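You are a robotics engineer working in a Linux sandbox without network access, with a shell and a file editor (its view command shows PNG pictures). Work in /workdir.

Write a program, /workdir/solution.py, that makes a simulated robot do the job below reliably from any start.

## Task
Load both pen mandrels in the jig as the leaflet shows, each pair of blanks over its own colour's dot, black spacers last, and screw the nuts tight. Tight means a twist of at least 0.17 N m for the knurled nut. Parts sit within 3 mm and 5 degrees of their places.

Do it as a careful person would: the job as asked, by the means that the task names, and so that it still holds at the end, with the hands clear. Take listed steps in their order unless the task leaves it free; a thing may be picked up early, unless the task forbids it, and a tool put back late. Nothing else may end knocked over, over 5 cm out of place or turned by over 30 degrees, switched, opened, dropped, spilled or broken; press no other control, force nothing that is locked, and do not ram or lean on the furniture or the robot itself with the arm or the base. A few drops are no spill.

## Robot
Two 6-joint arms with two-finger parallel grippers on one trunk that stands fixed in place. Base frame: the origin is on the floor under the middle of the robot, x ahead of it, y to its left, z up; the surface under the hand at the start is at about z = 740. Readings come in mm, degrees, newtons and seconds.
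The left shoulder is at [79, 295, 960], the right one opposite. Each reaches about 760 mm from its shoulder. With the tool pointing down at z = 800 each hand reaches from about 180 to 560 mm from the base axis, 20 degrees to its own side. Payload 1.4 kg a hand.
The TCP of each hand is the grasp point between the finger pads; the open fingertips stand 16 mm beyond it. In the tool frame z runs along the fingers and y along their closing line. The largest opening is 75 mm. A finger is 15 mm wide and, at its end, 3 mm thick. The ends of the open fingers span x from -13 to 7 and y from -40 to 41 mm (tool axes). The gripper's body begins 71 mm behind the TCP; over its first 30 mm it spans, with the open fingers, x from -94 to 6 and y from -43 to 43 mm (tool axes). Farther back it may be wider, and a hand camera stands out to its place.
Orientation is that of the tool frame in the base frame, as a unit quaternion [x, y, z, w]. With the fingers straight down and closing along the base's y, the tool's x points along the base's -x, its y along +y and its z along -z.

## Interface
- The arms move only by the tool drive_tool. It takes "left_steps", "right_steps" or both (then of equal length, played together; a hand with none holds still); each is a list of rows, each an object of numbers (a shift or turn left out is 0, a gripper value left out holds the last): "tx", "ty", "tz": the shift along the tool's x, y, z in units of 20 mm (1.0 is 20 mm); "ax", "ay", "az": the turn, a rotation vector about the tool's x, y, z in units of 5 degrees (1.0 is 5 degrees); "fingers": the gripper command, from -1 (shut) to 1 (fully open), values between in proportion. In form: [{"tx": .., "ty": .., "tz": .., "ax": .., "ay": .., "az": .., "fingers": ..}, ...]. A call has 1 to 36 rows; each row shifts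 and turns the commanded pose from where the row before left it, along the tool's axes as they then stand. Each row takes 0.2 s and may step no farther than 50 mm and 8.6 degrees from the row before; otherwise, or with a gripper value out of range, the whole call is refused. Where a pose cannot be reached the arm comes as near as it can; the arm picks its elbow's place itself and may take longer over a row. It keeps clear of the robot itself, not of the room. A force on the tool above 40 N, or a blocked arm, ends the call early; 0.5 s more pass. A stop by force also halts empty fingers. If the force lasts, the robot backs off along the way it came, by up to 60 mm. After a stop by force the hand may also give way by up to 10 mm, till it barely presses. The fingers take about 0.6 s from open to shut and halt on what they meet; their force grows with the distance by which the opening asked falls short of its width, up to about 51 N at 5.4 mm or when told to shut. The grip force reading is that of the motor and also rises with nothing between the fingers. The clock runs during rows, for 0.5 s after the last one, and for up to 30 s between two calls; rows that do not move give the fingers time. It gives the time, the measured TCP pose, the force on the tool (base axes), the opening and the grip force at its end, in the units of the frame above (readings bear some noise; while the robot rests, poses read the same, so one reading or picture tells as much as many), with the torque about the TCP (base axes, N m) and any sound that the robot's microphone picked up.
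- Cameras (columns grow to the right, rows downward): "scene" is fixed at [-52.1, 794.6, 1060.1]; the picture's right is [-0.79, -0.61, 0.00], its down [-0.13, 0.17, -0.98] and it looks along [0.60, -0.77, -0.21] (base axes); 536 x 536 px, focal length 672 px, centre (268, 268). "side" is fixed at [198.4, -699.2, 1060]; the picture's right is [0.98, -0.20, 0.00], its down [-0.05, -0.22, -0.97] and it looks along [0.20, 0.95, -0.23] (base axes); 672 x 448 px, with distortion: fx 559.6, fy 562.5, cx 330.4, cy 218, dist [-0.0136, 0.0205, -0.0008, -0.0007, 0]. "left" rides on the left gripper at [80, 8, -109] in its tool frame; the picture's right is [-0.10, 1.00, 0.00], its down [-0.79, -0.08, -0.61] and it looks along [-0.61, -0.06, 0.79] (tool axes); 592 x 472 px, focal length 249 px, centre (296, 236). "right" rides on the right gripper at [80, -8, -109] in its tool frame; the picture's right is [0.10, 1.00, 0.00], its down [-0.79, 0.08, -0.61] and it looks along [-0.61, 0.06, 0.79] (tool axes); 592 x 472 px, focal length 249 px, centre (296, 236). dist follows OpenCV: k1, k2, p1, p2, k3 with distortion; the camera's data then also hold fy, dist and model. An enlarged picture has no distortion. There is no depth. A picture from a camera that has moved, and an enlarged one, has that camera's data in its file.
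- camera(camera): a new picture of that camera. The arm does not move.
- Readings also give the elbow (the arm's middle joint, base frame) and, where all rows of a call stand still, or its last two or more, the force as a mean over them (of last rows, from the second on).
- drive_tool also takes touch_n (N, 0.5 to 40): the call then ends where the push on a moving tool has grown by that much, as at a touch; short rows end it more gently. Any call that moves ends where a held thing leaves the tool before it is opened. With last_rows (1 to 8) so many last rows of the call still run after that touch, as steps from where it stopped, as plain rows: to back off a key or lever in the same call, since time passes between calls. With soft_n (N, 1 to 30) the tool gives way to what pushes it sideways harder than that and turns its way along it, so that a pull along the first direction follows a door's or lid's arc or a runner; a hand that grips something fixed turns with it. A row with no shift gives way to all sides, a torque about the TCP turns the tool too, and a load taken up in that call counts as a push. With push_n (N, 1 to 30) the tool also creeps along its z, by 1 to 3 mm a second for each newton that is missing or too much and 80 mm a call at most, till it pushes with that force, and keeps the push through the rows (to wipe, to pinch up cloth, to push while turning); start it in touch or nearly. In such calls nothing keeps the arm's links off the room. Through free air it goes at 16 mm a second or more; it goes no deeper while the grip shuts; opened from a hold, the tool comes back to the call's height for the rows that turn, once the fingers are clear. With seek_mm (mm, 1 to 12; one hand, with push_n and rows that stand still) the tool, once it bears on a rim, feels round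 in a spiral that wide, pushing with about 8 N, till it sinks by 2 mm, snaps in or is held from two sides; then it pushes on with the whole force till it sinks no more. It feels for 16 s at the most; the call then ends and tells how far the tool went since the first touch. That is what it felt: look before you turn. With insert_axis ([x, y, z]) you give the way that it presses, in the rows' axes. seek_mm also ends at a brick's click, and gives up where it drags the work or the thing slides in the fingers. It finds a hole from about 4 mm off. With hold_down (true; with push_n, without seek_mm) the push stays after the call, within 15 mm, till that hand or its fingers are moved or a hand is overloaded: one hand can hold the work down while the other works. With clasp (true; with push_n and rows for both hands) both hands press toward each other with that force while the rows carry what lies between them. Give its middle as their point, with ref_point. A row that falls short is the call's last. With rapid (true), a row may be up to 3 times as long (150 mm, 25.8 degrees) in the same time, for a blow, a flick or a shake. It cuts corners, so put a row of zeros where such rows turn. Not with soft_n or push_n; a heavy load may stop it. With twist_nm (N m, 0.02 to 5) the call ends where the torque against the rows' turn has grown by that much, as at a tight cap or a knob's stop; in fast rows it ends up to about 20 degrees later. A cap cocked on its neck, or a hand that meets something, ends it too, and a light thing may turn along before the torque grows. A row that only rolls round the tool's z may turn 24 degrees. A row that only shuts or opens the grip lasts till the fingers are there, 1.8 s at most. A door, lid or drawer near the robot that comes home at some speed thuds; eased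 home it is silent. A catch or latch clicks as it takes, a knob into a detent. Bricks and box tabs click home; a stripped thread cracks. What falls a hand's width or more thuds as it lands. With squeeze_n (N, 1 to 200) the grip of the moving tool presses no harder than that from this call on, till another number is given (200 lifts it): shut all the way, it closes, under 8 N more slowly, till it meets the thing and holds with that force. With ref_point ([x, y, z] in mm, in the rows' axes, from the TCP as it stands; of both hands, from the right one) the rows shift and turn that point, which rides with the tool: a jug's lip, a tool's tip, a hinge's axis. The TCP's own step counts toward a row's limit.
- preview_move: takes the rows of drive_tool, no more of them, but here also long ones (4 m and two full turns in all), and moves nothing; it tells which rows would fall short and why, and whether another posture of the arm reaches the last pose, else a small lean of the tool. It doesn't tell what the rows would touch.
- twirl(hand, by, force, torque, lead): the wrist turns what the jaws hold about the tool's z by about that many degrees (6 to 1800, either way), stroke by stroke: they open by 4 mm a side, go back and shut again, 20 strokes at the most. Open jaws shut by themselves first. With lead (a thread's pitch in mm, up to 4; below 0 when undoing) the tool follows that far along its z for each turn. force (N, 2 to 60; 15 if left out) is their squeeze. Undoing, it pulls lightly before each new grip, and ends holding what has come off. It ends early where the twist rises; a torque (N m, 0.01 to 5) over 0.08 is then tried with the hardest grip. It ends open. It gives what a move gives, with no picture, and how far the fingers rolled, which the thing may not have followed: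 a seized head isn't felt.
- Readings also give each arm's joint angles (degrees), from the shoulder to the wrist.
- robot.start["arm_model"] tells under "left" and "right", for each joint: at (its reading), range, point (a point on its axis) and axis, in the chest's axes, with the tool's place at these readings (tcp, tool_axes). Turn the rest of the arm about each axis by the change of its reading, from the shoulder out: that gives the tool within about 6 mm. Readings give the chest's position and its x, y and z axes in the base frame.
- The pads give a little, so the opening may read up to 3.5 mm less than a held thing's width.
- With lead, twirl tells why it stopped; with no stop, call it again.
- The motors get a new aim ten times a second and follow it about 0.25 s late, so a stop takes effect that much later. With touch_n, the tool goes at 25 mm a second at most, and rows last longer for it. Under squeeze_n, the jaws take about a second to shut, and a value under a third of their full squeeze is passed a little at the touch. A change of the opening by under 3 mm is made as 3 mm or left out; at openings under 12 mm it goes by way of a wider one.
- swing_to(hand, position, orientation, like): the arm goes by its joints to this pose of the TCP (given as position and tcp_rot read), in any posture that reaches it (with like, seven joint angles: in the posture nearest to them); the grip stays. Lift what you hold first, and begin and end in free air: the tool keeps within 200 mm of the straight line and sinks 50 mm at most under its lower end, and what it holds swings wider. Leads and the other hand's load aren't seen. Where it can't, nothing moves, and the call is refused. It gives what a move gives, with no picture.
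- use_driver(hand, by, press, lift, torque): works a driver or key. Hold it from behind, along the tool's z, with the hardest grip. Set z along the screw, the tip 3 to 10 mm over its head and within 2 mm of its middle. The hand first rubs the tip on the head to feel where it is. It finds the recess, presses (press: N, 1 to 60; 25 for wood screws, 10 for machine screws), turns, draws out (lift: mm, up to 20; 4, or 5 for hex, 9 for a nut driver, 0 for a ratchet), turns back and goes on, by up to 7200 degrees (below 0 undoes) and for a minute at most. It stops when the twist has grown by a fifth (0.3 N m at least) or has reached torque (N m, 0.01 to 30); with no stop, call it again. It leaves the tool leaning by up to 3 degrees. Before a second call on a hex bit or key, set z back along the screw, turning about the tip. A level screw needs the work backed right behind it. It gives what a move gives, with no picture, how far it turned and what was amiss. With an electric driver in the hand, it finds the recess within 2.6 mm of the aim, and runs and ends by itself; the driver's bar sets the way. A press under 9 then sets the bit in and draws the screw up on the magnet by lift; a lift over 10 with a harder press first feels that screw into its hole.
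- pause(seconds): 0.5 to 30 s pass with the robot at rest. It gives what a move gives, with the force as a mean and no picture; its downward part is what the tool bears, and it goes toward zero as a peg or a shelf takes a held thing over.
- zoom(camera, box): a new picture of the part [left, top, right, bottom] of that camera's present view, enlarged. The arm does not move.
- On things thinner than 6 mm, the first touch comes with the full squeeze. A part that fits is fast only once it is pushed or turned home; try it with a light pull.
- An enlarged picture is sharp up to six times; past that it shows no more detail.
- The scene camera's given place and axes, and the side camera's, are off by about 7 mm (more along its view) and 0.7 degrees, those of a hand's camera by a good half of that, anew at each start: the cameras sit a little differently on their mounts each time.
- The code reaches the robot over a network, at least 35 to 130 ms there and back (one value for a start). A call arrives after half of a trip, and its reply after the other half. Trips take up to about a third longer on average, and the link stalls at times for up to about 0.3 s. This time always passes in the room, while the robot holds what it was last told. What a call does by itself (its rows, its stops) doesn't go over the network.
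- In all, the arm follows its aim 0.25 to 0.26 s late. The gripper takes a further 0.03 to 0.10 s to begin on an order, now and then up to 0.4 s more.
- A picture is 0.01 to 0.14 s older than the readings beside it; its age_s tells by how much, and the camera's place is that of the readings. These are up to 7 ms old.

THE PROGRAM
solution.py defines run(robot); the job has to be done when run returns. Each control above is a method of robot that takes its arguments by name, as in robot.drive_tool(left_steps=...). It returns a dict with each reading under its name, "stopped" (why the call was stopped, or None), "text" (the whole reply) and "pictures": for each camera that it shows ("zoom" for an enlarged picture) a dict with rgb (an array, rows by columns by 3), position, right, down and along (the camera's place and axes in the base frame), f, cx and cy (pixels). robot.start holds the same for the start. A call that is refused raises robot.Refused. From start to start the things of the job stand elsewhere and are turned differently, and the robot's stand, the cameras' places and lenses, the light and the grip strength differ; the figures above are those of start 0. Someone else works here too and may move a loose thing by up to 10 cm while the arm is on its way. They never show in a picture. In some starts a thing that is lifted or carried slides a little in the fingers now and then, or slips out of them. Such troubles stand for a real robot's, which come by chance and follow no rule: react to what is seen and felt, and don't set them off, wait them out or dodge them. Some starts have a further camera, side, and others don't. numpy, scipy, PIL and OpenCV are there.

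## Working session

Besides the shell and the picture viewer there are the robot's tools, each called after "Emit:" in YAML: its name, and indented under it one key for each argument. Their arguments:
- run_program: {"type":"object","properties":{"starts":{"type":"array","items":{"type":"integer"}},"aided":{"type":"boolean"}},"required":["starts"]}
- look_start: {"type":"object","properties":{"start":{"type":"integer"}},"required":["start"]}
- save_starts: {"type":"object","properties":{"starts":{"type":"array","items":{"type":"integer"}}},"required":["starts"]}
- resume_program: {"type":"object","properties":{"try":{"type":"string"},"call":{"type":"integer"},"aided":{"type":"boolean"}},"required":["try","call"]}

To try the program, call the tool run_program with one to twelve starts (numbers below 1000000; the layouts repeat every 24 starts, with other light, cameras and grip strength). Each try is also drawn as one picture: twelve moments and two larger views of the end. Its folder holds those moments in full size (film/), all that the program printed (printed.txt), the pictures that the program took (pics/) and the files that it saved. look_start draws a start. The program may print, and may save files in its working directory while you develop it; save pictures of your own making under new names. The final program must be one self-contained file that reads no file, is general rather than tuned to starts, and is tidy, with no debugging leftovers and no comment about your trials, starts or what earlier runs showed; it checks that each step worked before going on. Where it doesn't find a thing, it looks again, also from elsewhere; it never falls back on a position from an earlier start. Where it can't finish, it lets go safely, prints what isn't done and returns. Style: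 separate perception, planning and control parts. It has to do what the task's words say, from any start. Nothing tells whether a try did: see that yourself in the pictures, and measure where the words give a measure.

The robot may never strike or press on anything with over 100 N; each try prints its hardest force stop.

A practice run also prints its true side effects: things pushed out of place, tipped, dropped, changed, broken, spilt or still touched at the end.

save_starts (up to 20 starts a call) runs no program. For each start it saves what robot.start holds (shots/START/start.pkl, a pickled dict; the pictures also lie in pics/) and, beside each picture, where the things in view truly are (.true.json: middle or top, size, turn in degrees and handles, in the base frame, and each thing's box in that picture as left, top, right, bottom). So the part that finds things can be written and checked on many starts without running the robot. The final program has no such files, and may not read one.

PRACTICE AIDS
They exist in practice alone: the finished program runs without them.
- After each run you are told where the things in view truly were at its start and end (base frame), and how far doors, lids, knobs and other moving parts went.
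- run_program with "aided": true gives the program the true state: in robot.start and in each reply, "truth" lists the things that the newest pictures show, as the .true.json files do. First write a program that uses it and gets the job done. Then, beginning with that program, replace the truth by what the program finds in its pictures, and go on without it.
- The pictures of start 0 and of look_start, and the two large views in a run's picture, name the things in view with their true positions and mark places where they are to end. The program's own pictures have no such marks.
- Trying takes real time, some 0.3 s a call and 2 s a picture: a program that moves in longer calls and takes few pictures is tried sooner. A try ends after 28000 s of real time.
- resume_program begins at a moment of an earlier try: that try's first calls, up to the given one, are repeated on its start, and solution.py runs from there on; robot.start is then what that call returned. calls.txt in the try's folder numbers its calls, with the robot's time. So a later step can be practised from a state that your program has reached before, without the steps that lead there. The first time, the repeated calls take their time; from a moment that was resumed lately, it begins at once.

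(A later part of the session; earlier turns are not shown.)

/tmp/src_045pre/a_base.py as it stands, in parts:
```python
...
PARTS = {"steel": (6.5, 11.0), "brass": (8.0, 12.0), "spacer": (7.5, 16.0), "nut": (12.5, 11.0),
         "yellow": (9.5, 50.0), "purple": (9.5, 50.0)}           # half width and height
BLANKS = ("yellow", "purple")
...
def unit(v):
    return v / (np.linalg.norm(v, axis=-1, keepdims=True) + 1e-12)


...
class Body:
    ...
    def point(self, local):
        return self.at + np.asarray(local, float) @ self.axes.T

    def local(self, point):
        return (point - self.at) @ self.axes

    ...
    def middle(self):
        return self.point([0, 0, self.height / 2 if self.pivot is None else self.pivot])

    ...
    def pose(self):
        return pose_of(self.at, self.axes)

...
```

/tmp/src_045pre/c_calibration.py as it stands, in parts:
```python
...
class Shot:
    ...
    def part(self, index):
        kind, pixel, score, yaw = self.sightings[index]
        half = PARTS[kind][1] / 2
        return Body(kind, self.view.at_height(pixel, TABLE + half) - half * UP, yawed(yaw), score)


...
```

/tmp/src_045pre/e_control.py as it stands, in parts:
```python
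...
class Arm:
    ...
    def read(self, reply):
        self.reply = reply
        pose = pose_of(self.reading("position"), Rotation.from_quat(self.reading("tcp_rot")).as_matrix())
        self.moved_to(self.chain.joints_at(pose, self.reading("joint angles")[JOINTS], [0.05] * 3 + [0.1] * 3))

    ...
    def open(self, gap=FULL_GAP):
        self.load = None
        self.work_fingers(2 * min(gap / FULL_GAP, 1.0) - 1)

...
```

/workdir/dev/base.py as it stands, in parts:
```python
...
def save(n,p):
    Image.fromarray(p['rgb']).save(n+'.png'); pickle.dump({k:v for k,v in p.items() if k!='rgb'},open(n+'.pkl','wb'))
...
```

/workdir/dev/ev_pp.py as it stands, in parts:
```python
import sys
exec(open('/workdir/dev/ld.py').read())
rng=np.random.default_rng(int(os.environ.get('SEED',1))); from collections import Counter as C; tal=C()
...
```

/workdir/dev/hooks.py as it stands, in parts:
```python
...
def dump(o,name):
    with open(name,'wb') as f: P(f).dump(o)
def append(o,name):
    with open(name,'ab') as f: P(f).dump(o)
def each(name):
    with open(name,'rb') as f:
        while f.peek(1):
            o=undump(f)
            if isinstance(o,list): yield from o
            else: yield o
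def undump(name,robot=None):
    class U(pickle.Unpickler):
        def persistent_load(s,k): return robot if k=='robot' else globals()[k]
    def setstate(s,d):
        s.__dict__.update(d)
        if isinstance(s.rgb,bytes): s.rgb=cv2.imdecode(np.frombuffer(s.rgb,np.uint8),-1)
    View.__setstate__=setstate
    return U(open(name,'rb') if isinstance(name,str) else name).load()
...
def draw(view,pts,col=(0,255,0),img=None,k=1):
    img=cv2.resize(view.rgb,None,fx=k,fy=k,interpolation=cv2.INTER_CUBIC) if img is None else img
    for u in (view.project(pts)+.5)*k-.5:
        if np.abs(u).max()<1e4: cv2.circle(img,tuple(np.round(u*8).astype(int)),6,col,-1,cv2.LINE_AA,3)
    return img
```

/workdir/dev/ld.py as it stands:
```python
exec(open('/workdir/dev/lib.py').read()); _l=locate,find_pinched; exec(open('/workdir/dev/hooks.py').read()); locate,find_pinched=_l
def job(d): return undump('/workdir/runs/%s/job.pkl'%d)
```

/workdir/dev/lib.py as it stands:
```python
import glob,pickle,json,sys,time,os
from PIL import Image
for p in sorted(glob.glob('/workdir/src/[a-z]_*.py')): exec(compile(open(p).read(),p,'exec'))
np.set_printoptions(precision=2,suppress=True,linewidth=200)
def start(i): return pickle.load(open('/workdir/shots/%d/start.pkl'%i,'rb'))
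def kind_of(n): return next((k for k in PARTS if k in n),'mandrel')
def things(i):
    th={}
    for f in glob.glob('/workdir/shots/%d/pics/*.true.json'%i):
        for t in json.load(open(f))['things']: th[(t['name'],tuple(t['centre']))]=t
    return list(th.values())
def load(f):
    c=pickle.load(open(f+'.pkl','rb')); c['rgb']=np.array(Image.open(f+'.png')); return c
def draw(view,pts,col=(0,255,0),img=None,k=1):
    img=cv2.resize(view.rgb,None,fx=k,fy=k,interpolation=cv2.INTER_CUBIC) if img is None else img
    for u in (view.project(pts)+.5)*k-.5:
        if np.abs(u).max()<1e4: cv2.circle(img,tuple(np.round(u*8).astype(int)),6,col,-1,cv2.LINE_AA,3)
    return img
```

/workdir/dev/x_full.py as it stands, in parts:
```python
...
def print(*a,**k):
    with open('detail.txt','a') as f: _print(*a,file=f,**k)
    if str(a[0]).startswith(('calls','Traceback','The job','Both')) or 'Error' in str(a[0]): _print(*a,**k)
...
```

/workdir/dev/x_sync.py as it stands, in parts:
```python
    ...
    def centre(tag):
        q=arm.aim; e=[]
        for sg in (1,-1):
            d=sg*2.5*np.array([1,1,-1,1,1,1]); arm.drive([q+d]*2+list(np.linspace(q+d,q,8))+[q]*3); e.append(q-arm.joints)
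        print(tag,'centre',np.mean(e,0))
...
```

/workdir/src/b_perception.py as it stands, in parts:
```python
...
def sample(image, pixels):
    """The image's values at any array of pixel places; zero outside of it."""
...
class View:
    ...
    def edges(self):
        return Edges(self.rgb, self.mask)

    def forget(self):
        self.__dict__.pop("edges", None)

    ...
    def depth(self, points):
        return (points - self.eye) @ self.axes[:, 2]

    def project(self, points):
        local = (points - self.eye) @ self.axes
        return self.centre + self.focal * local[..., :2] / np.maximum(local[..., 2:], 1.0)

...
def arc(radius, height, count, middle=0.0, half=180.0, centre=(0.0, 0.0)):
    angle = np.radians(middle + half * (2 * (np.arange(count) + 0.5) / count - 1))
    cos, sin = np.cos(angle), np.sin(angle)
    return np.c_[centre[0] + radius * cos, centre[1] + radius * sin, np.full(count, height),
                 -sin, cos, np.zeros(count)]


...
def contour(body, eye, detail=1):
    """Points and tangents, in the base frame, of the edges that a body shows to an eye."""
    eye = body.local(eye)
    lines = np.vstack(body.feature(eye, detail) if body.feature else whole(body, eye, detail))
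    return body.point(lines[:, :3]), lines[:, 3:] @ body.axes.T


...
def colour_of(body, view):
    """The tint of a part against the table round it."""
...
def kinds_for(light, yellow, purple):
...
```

View /tmp/a.png

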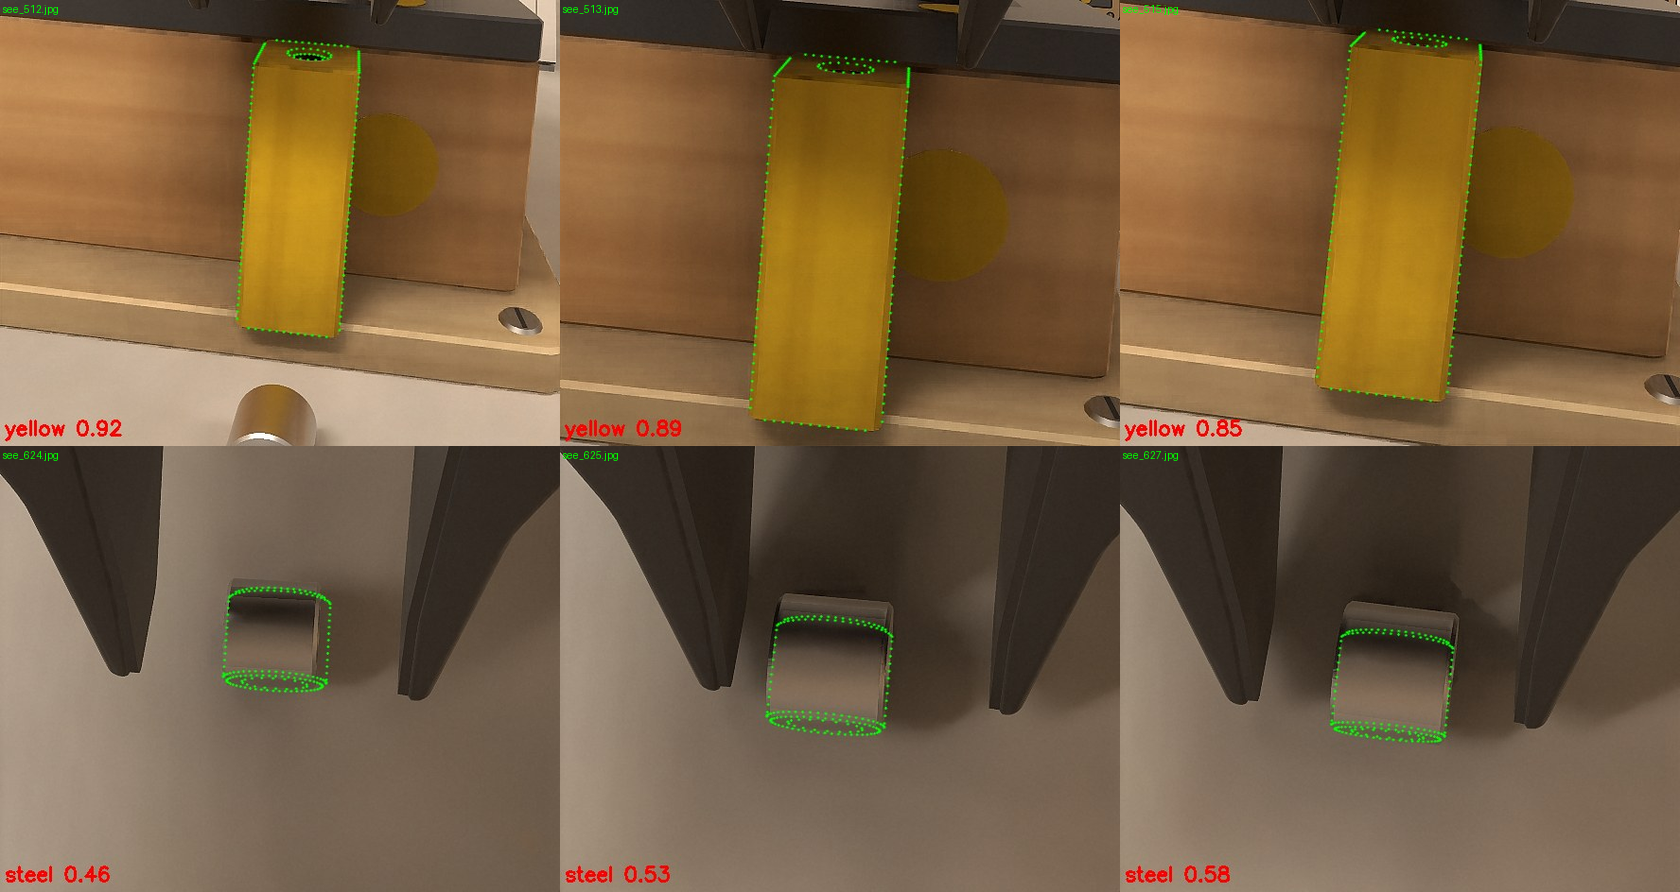

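```bash
cd /workdir; cat > /tmp/e3.py <<'E'
exec(open('/workdir/dev/ld.py').read())
import glob,os,sys
out=[]
for p in sorted(glob.glob('/workdir/runs/04[0-4]_start*/sees.pkl')):
    groups={}
    try:
        for _,k,body,f,view,a,kw in each(p):
            if not kw.get('pinched') and len(a)==2 and a[0]==2 and body.kind in PARTS and body.kind not in BLANKS:
                groups.setdefault((tuple(view.pose[:3,3].round(2)),tuple(view.centre.round(1)),body.kind),[view,[]])[1].append((k,body,f))
    except Exception as e: print(p,e); continue
    for key,(view,c) in groups.items():
        c=[(k,b,f) for k,b,f in c if f.score>0.55 and b.middle[2]<751]
        if not c or not any(f.lying for _,_,f in c): continue
        out.append((p[14:25],view,c))
dump(out,'/tmp/lie.pkl'); print(len(out))
E
python3 /tmp/e3.py; cat > /tmp/e4.py <<'E'
exec(open('/workdir/dev/ld.py').read())
out=undump('/tmp/lie.pkl'); tiles=[]
def bore(part,view):
    toward = unit(part.local(view.eye))[2]
    rings = [part.point(arc(radius, part.height * (toward > 0), 12)[:, :3]) for radius in (5.3, 1.5)]
    face, b = np.median(sample(view.edges.colour, view.project(np.array(rings))).mean(-1), 1)
    return abs(toward),face-b
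for n,(p,view,c) in enumerate(out):
    c=[(k,b,f) for k,b,f in c if f.kind in kinds_for(*colour_of(f,view)[:3])]
    if not c: continue
    c.sort(key=lambda t:-t[2].score)
    print(n,p,c[0][2].kind,c[0][2].middle[:2].round(),' | '.join('%s%4.0f s%.2f t%.2f b%.2f'%('L' if f.lying else 'S',f.yaw%180,f.score,*bore(f,view)) for k,b,f in c[:4]))
    f=c[0][2]; u=view.project(f.middle); r=16*view.focal/view.depth(f.middle)
    img=draw(view,contour(f,view.eye,2)[0],k=1); M=np.array([[100/r,0,100-u[0]*100/r],[0,100/r,100-u[1]*100/r]])
    t=cv2.warpAffine(view.rgb,M,(200,200),flags=cv2.INTER_CUBIC)
    for q in view.project(contour(f,view.eye,1)[0]): cv2.circle(t,tuple(np.round((M@[*q,1])*8).astype(int)),6,(0,255,0),-1,cv2.LINE_AA,3)
    cv2.putText(t,str(n),(3,15),0,.5,(255,0,0),1); tiles.append(t); view.forget()
while len(tiles)%9: tiles.append(np.zeros((200,200,3),np.uint8))
Image.fromarray(np.vstack([np.hstack(tiles[i:i+9]) for i in range(0,len(tiles),9)])).save('/tmp/a.png')
E
python3 /tmp/e4.py
```

```text
158
0 040_start14 brass [642. -23.] S   0 s0.83 t0.72 b0.84 | L  46 s0.65 t0.71 b-0.01 | L  46 s0.65 t0.71 b-0.01 | L  48 s0.64 t0.71 b-0.01
2 041_start25 steel [ 322. -477.] L  89 s0.57 t0.06 b0.02
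3 041_start25 steel [ 580. -553.] L 118 s0.65 t0.01 b-0.00 | L 117 s0.64 t0.00 b-0.02 | L 118 s0.63 t0.01 b0.01
4 041_start25 steel [733. -91.] L 176 s0.68 t0.00 b0.00
5 041_start27 steel [ 505. -223.] S 180 s0.79 t0.81 b0.76 | L 124 s0.58 t0.60 b-0.07 | L 124 s0.58 t0.60 b-0.07 | L 125 s0.58 t0.60 b-0.07
6 041_start27 steel [413. -57.] L  16 s0.68 t0.70 b0.19 | L  14 s0.68 t0.70 b0.19 | L  11 s0.67 t0.70 b0.19 | L  21 s0.65 t0.69 b0.21
7 041_start27 steel [ 533. -208.] S 180 s0.76 t0.81 b0.73 | L 138 s0.58 t0.59 b-0.05 | L 138 s0.58 t0.59 b-0.05 | L 137 s0.58 t0.59 b-0.05
8 041_start29 steel [ 609. -303.] S   0 s0.77 t0.76 b0.85 | L  75 s0.64 t0.67 b-0.09 | L  75 s0.64 t0.67 b-0.09 | L  75 s0.63 t0.67 b-0.09
9 041_start29 steel [398.   6.] L  16 s0.59 t0.64 b0.14 | L  23 s0.57 t0.61 b0.13 | L  26 s0.55 t0.60 b0.14
10 041_start29 steel [413. -74.] L  62 s0.77 t0.48 b0.68 | L  62 s0.76 t0.48 b0.68 | L  62 s0.76 t0.48 b0.68
11 041_start29 steel [415. -74.] L  62 s0.68 t0.15 b0.20
12 041_start29 steel [ 586. -195.] S 180 s0.75 t0.81 b0.75 | L 132 s0.60 t0.59 b-0.06 | L 132 s0.60 t0.59 b-0.06
13 041_start29 steel [ 472. -371.] L   0 s0.74 t0.01 b-0.01 | L   3 s0.72 t0.02 b0.00
14 041_start31 steel [277. -72.] L 141 s0.62 t0.24 b0.09 | L 140 s0.62 t0.25 b0.10 | L 135 s0.57 t0.27 b0.06
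15 041_start31 steel [ 615. -106.] L   4 s0.85 t0.03 b0.01 | L   4 s0.85 t0.05 b-0.01
18 041_start31 steel [272. -75.] L 139 s0.64 t0.16 b0.06 | L 139 s0.64 t0.16 b0.06 | L 144 s0.57 t0.13 b0.00
19 041_start31 steel [ 262. -120.] L 101 s0.59 t0.06 b0.15
20 041_start31 steel [322. 803.] L  81 s0.72 t0.04 b0.03
21 041_start33 steel [350. -56.] L 157 s0.58 t0.42 b0.01
22 041_start33 steel [346. -60.] L  70 s0.67 t0.29 b0.52
23 041_start33 steel [346. -60.] L  69 s0.71 t0.01 b0.09
24 041_start33 steel [428. -78.] S   0 s0.83 t0.84 b0.47 | L 134 s0.58 t0.56 b-0.06 | L 134 s0.58 t0.56 b-0.06
25 041_start33 steel [315. -73.] L 143 s0.56 t0.33 b0.03 | L 145 s0.56 t0.32 b0.03
26 041_start33 steel [314. -71.] L  56 s0.69 t0.04 b0.05 | L 152 s0.57 t0.41 b-0.04
27 041_start33 steel [ 577. -526.] L 118 s0.62 t0.01 b0.01 | L 117 s0.62 t0.02 b0.01 | L 117 s0.59 t0.02 b-0.02
28 041_start33 steel [239. 336.] L  93 s0.67 t0.01 b-0.01 | L  93 s0.59 t0.01 b0.00
29 041_start33 steel [322. -54.] L 153 s0.66 t0.74 b-0.02 | L 153 s0.66 t0.74 b-0.02 | L 155 s0.63 t0.74 b-0.07 | S 180 s0.61 t0.68 b0.09
30 041_start33 brass [ 525. -161.] S 180 s0.90 t0.82 b0.66 | L 109 s0.61 t0.58 b0.03 | L 109 s0.61 t0.58 b0.03 | L 109 s0.61 t0.58 b0.03
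31 041_start33 steel [313. -73.] L  57 s0.62 t0.12 b0.23 | L 145 s0.58 t0.45 b0.02
32 041_start33 steel [313. -72.] L  57 s0.70 t0.41 b0.68 | L  57 s0.69 t0.41 b0.68 | L  57 s0.69 t0.41 b0.68
33 041_start33 steel [346. -60.] L  69 s0.64 t0.14 b0.31 | L 157 s0.62 t0.46 b-0.00
34 041_start33 steel [345. -60.] L 159 s0.64 t0.01 b0.00 | L 159 s0.63 t0.01 b0.01
35 041_start33 steel [746. -57.] L 173 s0.58 t0.05 b-0.00
36 041_start33 steel [347. -61.] L  70 s0.67 t0.20 b0.40 | L 155 s0.57 t0.38 b0.02
37 041_start33 steel [347. -60.] L  70 s0.73 t0.47 b0.73 | L  70 s0.73 t0.47 b0.73 | L  69 s0.73 t0.47 b0.73
38 041_start33 steel [346. -60.] L  70 s0.74 t0.24 b0.48
39 041_start33 steel [345. -60.] L  70 s0.67 t0.36 b0.68 | L  69 s0.67 t0.36 b0.68
40 041_start33 steel [346. -61.] L  70 s0.62 t0.04 b0.01
41 041_start33 steel [ 226. -119.] S   0 s0.58 t0.98 b-0.05 | L  46 s0.55 t0.03 b0.00 | L  46 s0.55 t0.03 b0.00
42 041_start33 spacer [ 426. -283.] L  48 s0.80 t0.40 b0.47 | L  48 s0.80 t0.40 b0.47 | L  48 s0.80 t0.40 b0.47
43 041_start33 spacer [ 428. -283.] L  48 s0.80 t0.38 b0.46 | L  48 s0.80 t0.38 b0.46
44 041_start33 spacer [349. -41.] S   0 s0.93 t0.88 b0.67 | L  17 s0.58 t0.02 b-0.01 | L  17 s0.57 t0.02 b-0.00 | L 105 s0.57 t0.50 b0.04
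46 041_start33 spacer [350. -42.] S   0 s0.88 t0.99 b1.00 | L 133 s0.55 t0.07 b0.25
47 041_start35 steel [ 504. -127.] S   0 s0.77 t0.80 b0.66 | L 131 s0.58 t0.61 b-0.06 | L 130 s0.57 t0.61 b-0.06
48 041_start35 steel [492. -76.] L  77 s0.70 t0.03 b0.10
49 041_start35 steel [ 524. -121.] S   0 s0.76 t0.79 b0.70 | L 125 s0.61 t0.62 b-0.05 | L 125 s0.61 t0.62 b-0.05 | L 125 s0.61 t0.62 b-0.05
50 041_start35 steel [653. -63.] L 109 s0.66 t0.67 b0.36 | L 109 s0.66 t0.67 b0.36 | L 109 s0.66 t0.67 b0.36
51 041_start35 steel [658. -60.] L 108 s0.71 t0.62 b0.39 | L 108 s0.71 t0.62 b0.39 | L 109 s0.71 t0.62 b0.39
52 041_start35 steel [311.   5.] L 159 s0.65 t0.18 b0.11
53 041_start35 steel [ 198. -168.] L  91 s0.64 t0.03 b0.00
54 041_start35 steel [316.   3.] L  72 s0.57 t0.37 b0.20 | L  71 s0.56 t0.37 b0.21
55 041_start35 steel [309.   7.] L  69 s0.59 t0.11 b0.02 | L  71 s0.58 t0.10 b0.01
56 041_start35 steel [544. -73.] L 145 s0.56 t0.06 b-0.04
57 041_start35 steel [312.   3.] L 159 s0.64 t0.15 b0.11 | L  62 s0.56 t0.50 b-0.06 | L  62 s0.56 t0.50 b-0.06
58 041_start35 steel [311.   3.] L 159 s0.64 t0.15 b0.06
60 041_start45 steel [705. -94.] L  13 s0.60 t0.06 b-0.01 | L  12 s0.60 t0.06 b0.02
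61 041_start45 steel [496. -24.] L  79 s0.69 t0.03 b0.08
62 041_start45 steel [ 504. -112.] L  98 s0.69 t0.47 b0.58 | L  99 s0.69 t0.47 b0.58 | L  98 s0.69 t0.47 b0.58
63 041_start45 steel [ 504. -112.] L  98 s0.65 t0.04 b0.07 | L  99 s0.65 t0.04 b0.08 | L  99 s0.65 t0.04 b0.07
64 041_start45 steel [495. -17.] L  82 s0.70 t0.04 b-0.01
65 041_start45 steel [331.   4.] L  99 s0.60 t0.37 b0.66 | L  99 s0.60 t0.37 b0.66
66 041_start45 spacer [277.  68.] L  14 s0.81 t0.54 b0.61 | L  14 s0.81 t0.54 b0.61 | L  15 s0.81 t0.54 b0.61 | L  14 s0.81 t0.54 b0.61
67 041_start45 spacer [276.  70.] L  14 s0.78 t0.35 b0.61 | L  14 s0.78 t0.35 b0.61
68 041_start45 spacer [310.  -1.] S   0 s0.90 t0.90 b0.77 | L  73 s0.59 t0.03 b0.00 | L  66 s0.57 t0.03 b0.01
69 041_start45 spacer [309.   1.] S 180 s0.87 t0.91 b0.60 | L 172 s0.58 t0.04 b-0.01
70 041_start45 nut [338. -72.] L 169 s0.70 t0.31 b0.61
71 041_start45 nut [339. -70.] L 169 s0.68 t0.28 b0.32
72 041_start47 steel [479. -77.] L 146 s0.56 t0.74 b0.10 | L 156 s0.55 t0.71 b0.09
73 041_start47 steel [ 382. -106.] L 174 s0.55 t0.58 b0.11
74 041_start47 steel [621. -70.] L 148 s0.57 t0.78 b0.16 | L 147 s0.57 t0.79 b0.16
75 041_start47 steel [350. -47.] L 177 s0.73 t0.74 b0.17 | L 177 s0.72 t0.75 b0.16
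76 041_start47 steel [386. -98.] L 165 s0.68 t0.73 b0.18 | L 155 s0.62 t0.76 b0.25 | L 169 s0.62 t0.72 b0.14 | L 171 s0.59 t0.70 b0.11
77 041_start47 steel [396.  63.] L 170 s0.64 t0.74 b0.21 | L   3 s0.61 t0.67 b0.15
78 041_start47 steel [462. -93.] L 156 s0.56 t0.66 b0.08
79 044_start49 steel [ 401. -131.] L 105 s0.75 t0.39 b0.66 | L 105 s0.75 t0.39 b0.66 | L 105 s0.75 t0.39 b0.66
81 044_start49 steel [ 406. -137.] L 103 s0.67 t0.35 b0.58 | L 105 s0.67 t0.34 b0.56 | L 105 s0.67 t0.34 b0.56
82 044_start50 steel [345. -39.] L  87 s0.68 t0.12 b0.25
83 044_start50 steel [344. -41.] L  87 s0.66 t0.13 b-0.16 | L  87 s0.66 t0.13 b-0.16 | L 180 s0.55 t0.45 b-0.04 | L   0 s0.55 t0.47 b-0.04
84 044_start50 steel [323. -52.] L  69 s0.70 t0.08 b0.18
85 044_start50 steel [323. -50.] L  70 s0.58 t0.10 b0.24
88 044_start50 steel [296. -43.] L  45 s0.59 t0.32 b-0.20 | L  45 s0.58 t0.32 b-0.22 | L  51 s0.56 t0.34 b0.07
89 044_start50 steel [297. -49.] L 129 s0.57 t0.15 b-0.05
90 044_start50 steel [299. -43.] L  46 s0.68 t0.25 b-0.22 | L  46 s0.67 t0.25 b-0.23 | L  48 s0.67 t0.26 b-0.33
92 044_start50 spacer [731. -53.] L 132 s0.56 t0.72 b0.42
93 044_start50 spacer [333. -88.] S   0 s0.93 t0.92 b0.91 | L  80 s0.55 t0.00 b-0.01
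94 044_start51 steel [ 477. -135.] L   0 s0.61 t0.03 b0.00
95 044_start51 steel [ 310. -188.] L  26 s0.70 t0.26 b0.14 | L  27 s0.70 t0.26 b0.14
96 044_start51 steel [ 475. -136.] L 179 s0.59 t0.01 b-0.01
97 044_start51 steel [291. -85.] L 134 s0.59 t0.67 b0.14 | L 145 s0.58 t0.72 b0.12
98 044_start51 steel [ 309. -185.] L  27 s0.75 t0.75 b0.48 | L  27 s0.75 t0.75 b0.48 | L  27 s0.75 t0.75 b0.48
101 044_start51 brass [ 454. -117.] S 180 s0.79 t0.76 b0.72 | L  24 s0.59 t0.67 b-0.02 | L  25 s0.59 t0.67 b-0.02
104 044_start52 steel [ 287. -303.] L  90 s0.67 t0.22 b0.22
105 044_start52 steel [ 284. -312.] L  86 s0.56 t0.14 b-0.00
106 044_start52 steel [ 667. -694.] L  55 s0.66 t0.80 b-1.05 | L  55 s0.66 t0.80 b-1.07 | L  23 s0.55 t0.66 b-1.05
108 044_start52 steel [ 337. -174.] L  17 s0.74 t0.62 b0.35 | L  16 s0.73 t0.62 b0.35 | L  16 s0.73 t0.62 b0.35
109 044_start52 steel [ 331. -225.] L  93 s0.67 t0.03 b0.10
110 044_start52 steel [ 337. -174.] L  17 s0.75 t0.62 b0.31 | L  17 s0.75 t0.62 b0.31 | L  16 s0.74 t0.62 b0.32
111 044_start52 steel [ 400. -476.] L 135 s0.69 t0.03 b-0.01 | L 134 s0.66 t0.02 b0.00
112 044_start52 steel [ 436. -457.] L  30 s0.60 t0.04 b-0.01
113 044_start52 steel [ 334. -185.] L  18 s0.66 t0.64 b0.42 | L  18 s0.66 t0.64 b0.41 | L  19 s0.65 t0.64 b0.41
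114 044_start52 brass [ 373. -218.] L  28 s0.75 t0.16 b0.10 | L  28 s0.75 t0.16 b0.10
115 044_start52 brass [ 372. -219.] L  28 s0.76 t0.09 b0.03 | L  28 s0.76 t0.09 b0.03
116 044_start52 brass [624.  62.] L  55 s0.62 t0.05 b0.01 | L  55 s0.62 t0.04 b0.02 | L  50 s0.56 t0.12 b-0.01
118 044_start52 brass [540. 253.] L  27 s0.62 t0.01 b-0.00 | L  27 s0.62 t0.01 b-0.00
119 044_start52 steel [ 413. -239.] S 180 s0.80 t0.86 b0.52 | L 116 s0.59 t0.52 b-0.06 | L 121 s0.59 t0.52 b-0.06 | L 121 s0.59 t0.52 b-0.07
120 044_start52 steel [ 370. -223.] L  41 s0.67 t0.18 b0.27
121 044_start52 steel [ 564. -616.] L  43 s0.61 t0.80 b-0.27 | L  38 s0.60 t0.79 b-0.12 | L  42 s0.60 t0.80 b-0.31
122 044_start52 steel [ 370. -223.] L  41 s0.65 t0.09 b-0.10 | L 133 s0.59 t0.30 b0.02 | L 130 s0.58 t0.30 b0.01
123 044_start52 steel [ 411. -240.] S 180 s0.79 t0.87 b0.51 | L 110 s0.57 t0.51 b-0.08 | L 111 s0.56 t0.51 b-0.08 | L 105 s0.56 t0.51 b-0.06
124 044_start52 steel [ 408. -235.] S 180 s0.87 t0.97 b1.63 | L 113 s0.56 t0.08 b0.04 | L 108 s0.55 t0.06 b0.03
126 044_start52 spacer [557.  79.] L  46 s0.56 t0.05 b-0.01
135 044_start54 spacer [365. -47.] S   0 s0.87 t0.95 b0.60 | L   7 s0.60 t0.03 b0.07 | L 175 s0.56 t0.07 b-0.03 | L 175 s0.55 t0.03 b-0.03
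137 044_start55 steel [453.  52.] L   1 s0.64 t0.02 b-0.05 | L   5 s0.63 t0.02 b0.00
140 044_start55 steel [ 405. -279.] L  85 s0.78 t0.00 b0.00 | L  88 s0.78 t0.04 b-0.00
141 044_start55 steel [691.  62.] L   6 s0.68 t0.03 b0.06 | L   6 s0.68 t0.03 b0.04 | L   9 s0.62 t0.01 b0.03
142 044_start55 steel [ 716. -112.] L 179 s0.75 t0.00 b-0.00 | L 179 s0.70 t0.05 b-0.02
143 044_start55 steel [646. 128.] L 158 s0.57 t0.09 b0.02 | L 158 s0.56 t0.09 b0.02
144 044_start55 steel [741.  24.] L 174 s0.78 t0.01 b-0.00 | L 172 s0.74 t0.01 b0.01 | L 176 s0.73 t0.06 b0.01
145 044_start55 steel [468.  50.] L 177 s0.59 t0.07 b0.01
146 044_start55 steel [480. -96.] L  92 s0.69 t0.03 b-0.01 | L  91 s0.69 t0.03 b-0.01 | L  91 s0.69 t0.03 b-0.01 | L  89 s0.63 t0.04 b0.01
147 044_start55 steel [ 477. -123.] L  92 s0.58 t0.04 b-0.02
148 044_start55 steel [238. 161.] L  15 s0.59 t0.69 b0.23 | L  22 s0.58 t0.65 b0.18 | L  24 s0.57 t0.64 b0.18 | L   5 s0.57 t0.72 b0.22
149 044_start55 steel [410. 240.] L 179 s0.64 t0.07 b0.04 | L 180 s0.62 t0.07 b0.03
150 044_start56 steel [262. 169.] L 154 s0.68 t0.43 b0.57 | L 154 s0.68 t0.43 b0.57
151 044_start56 steel [262. 170.] L 154 s0.75 t0.24 b0.15 | L  67 s0.61 t0.25 b-0.40 | L  66 s0.60 t0.26 b-0.37
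152 044_start56 steel [464. 277.] L 175 s0.59 t0.00 b0.02
153 044_start56 steel [277.  55.] L 163 s0.74 t0.39 b0.43 | L 163 s0.74 t0.39 b0.43
154 044_start56 steel [287.  48.] L  71 s0.63 t0.44 b0.16 | L  68 s0.58 t0.45 b0.11 | L  68 s0.58 t0.45 b0.09
155 044_start56 steel [277.  53.] L 163 s0.75 t0.32 b0.59 | L 163 s0.75 t0.32 b0.59
157 044_start56 steel [511. -36.] L   7 s0.59 t0.00 b-0.01 | L   7 s0.58 t0.00 b-0.03
```

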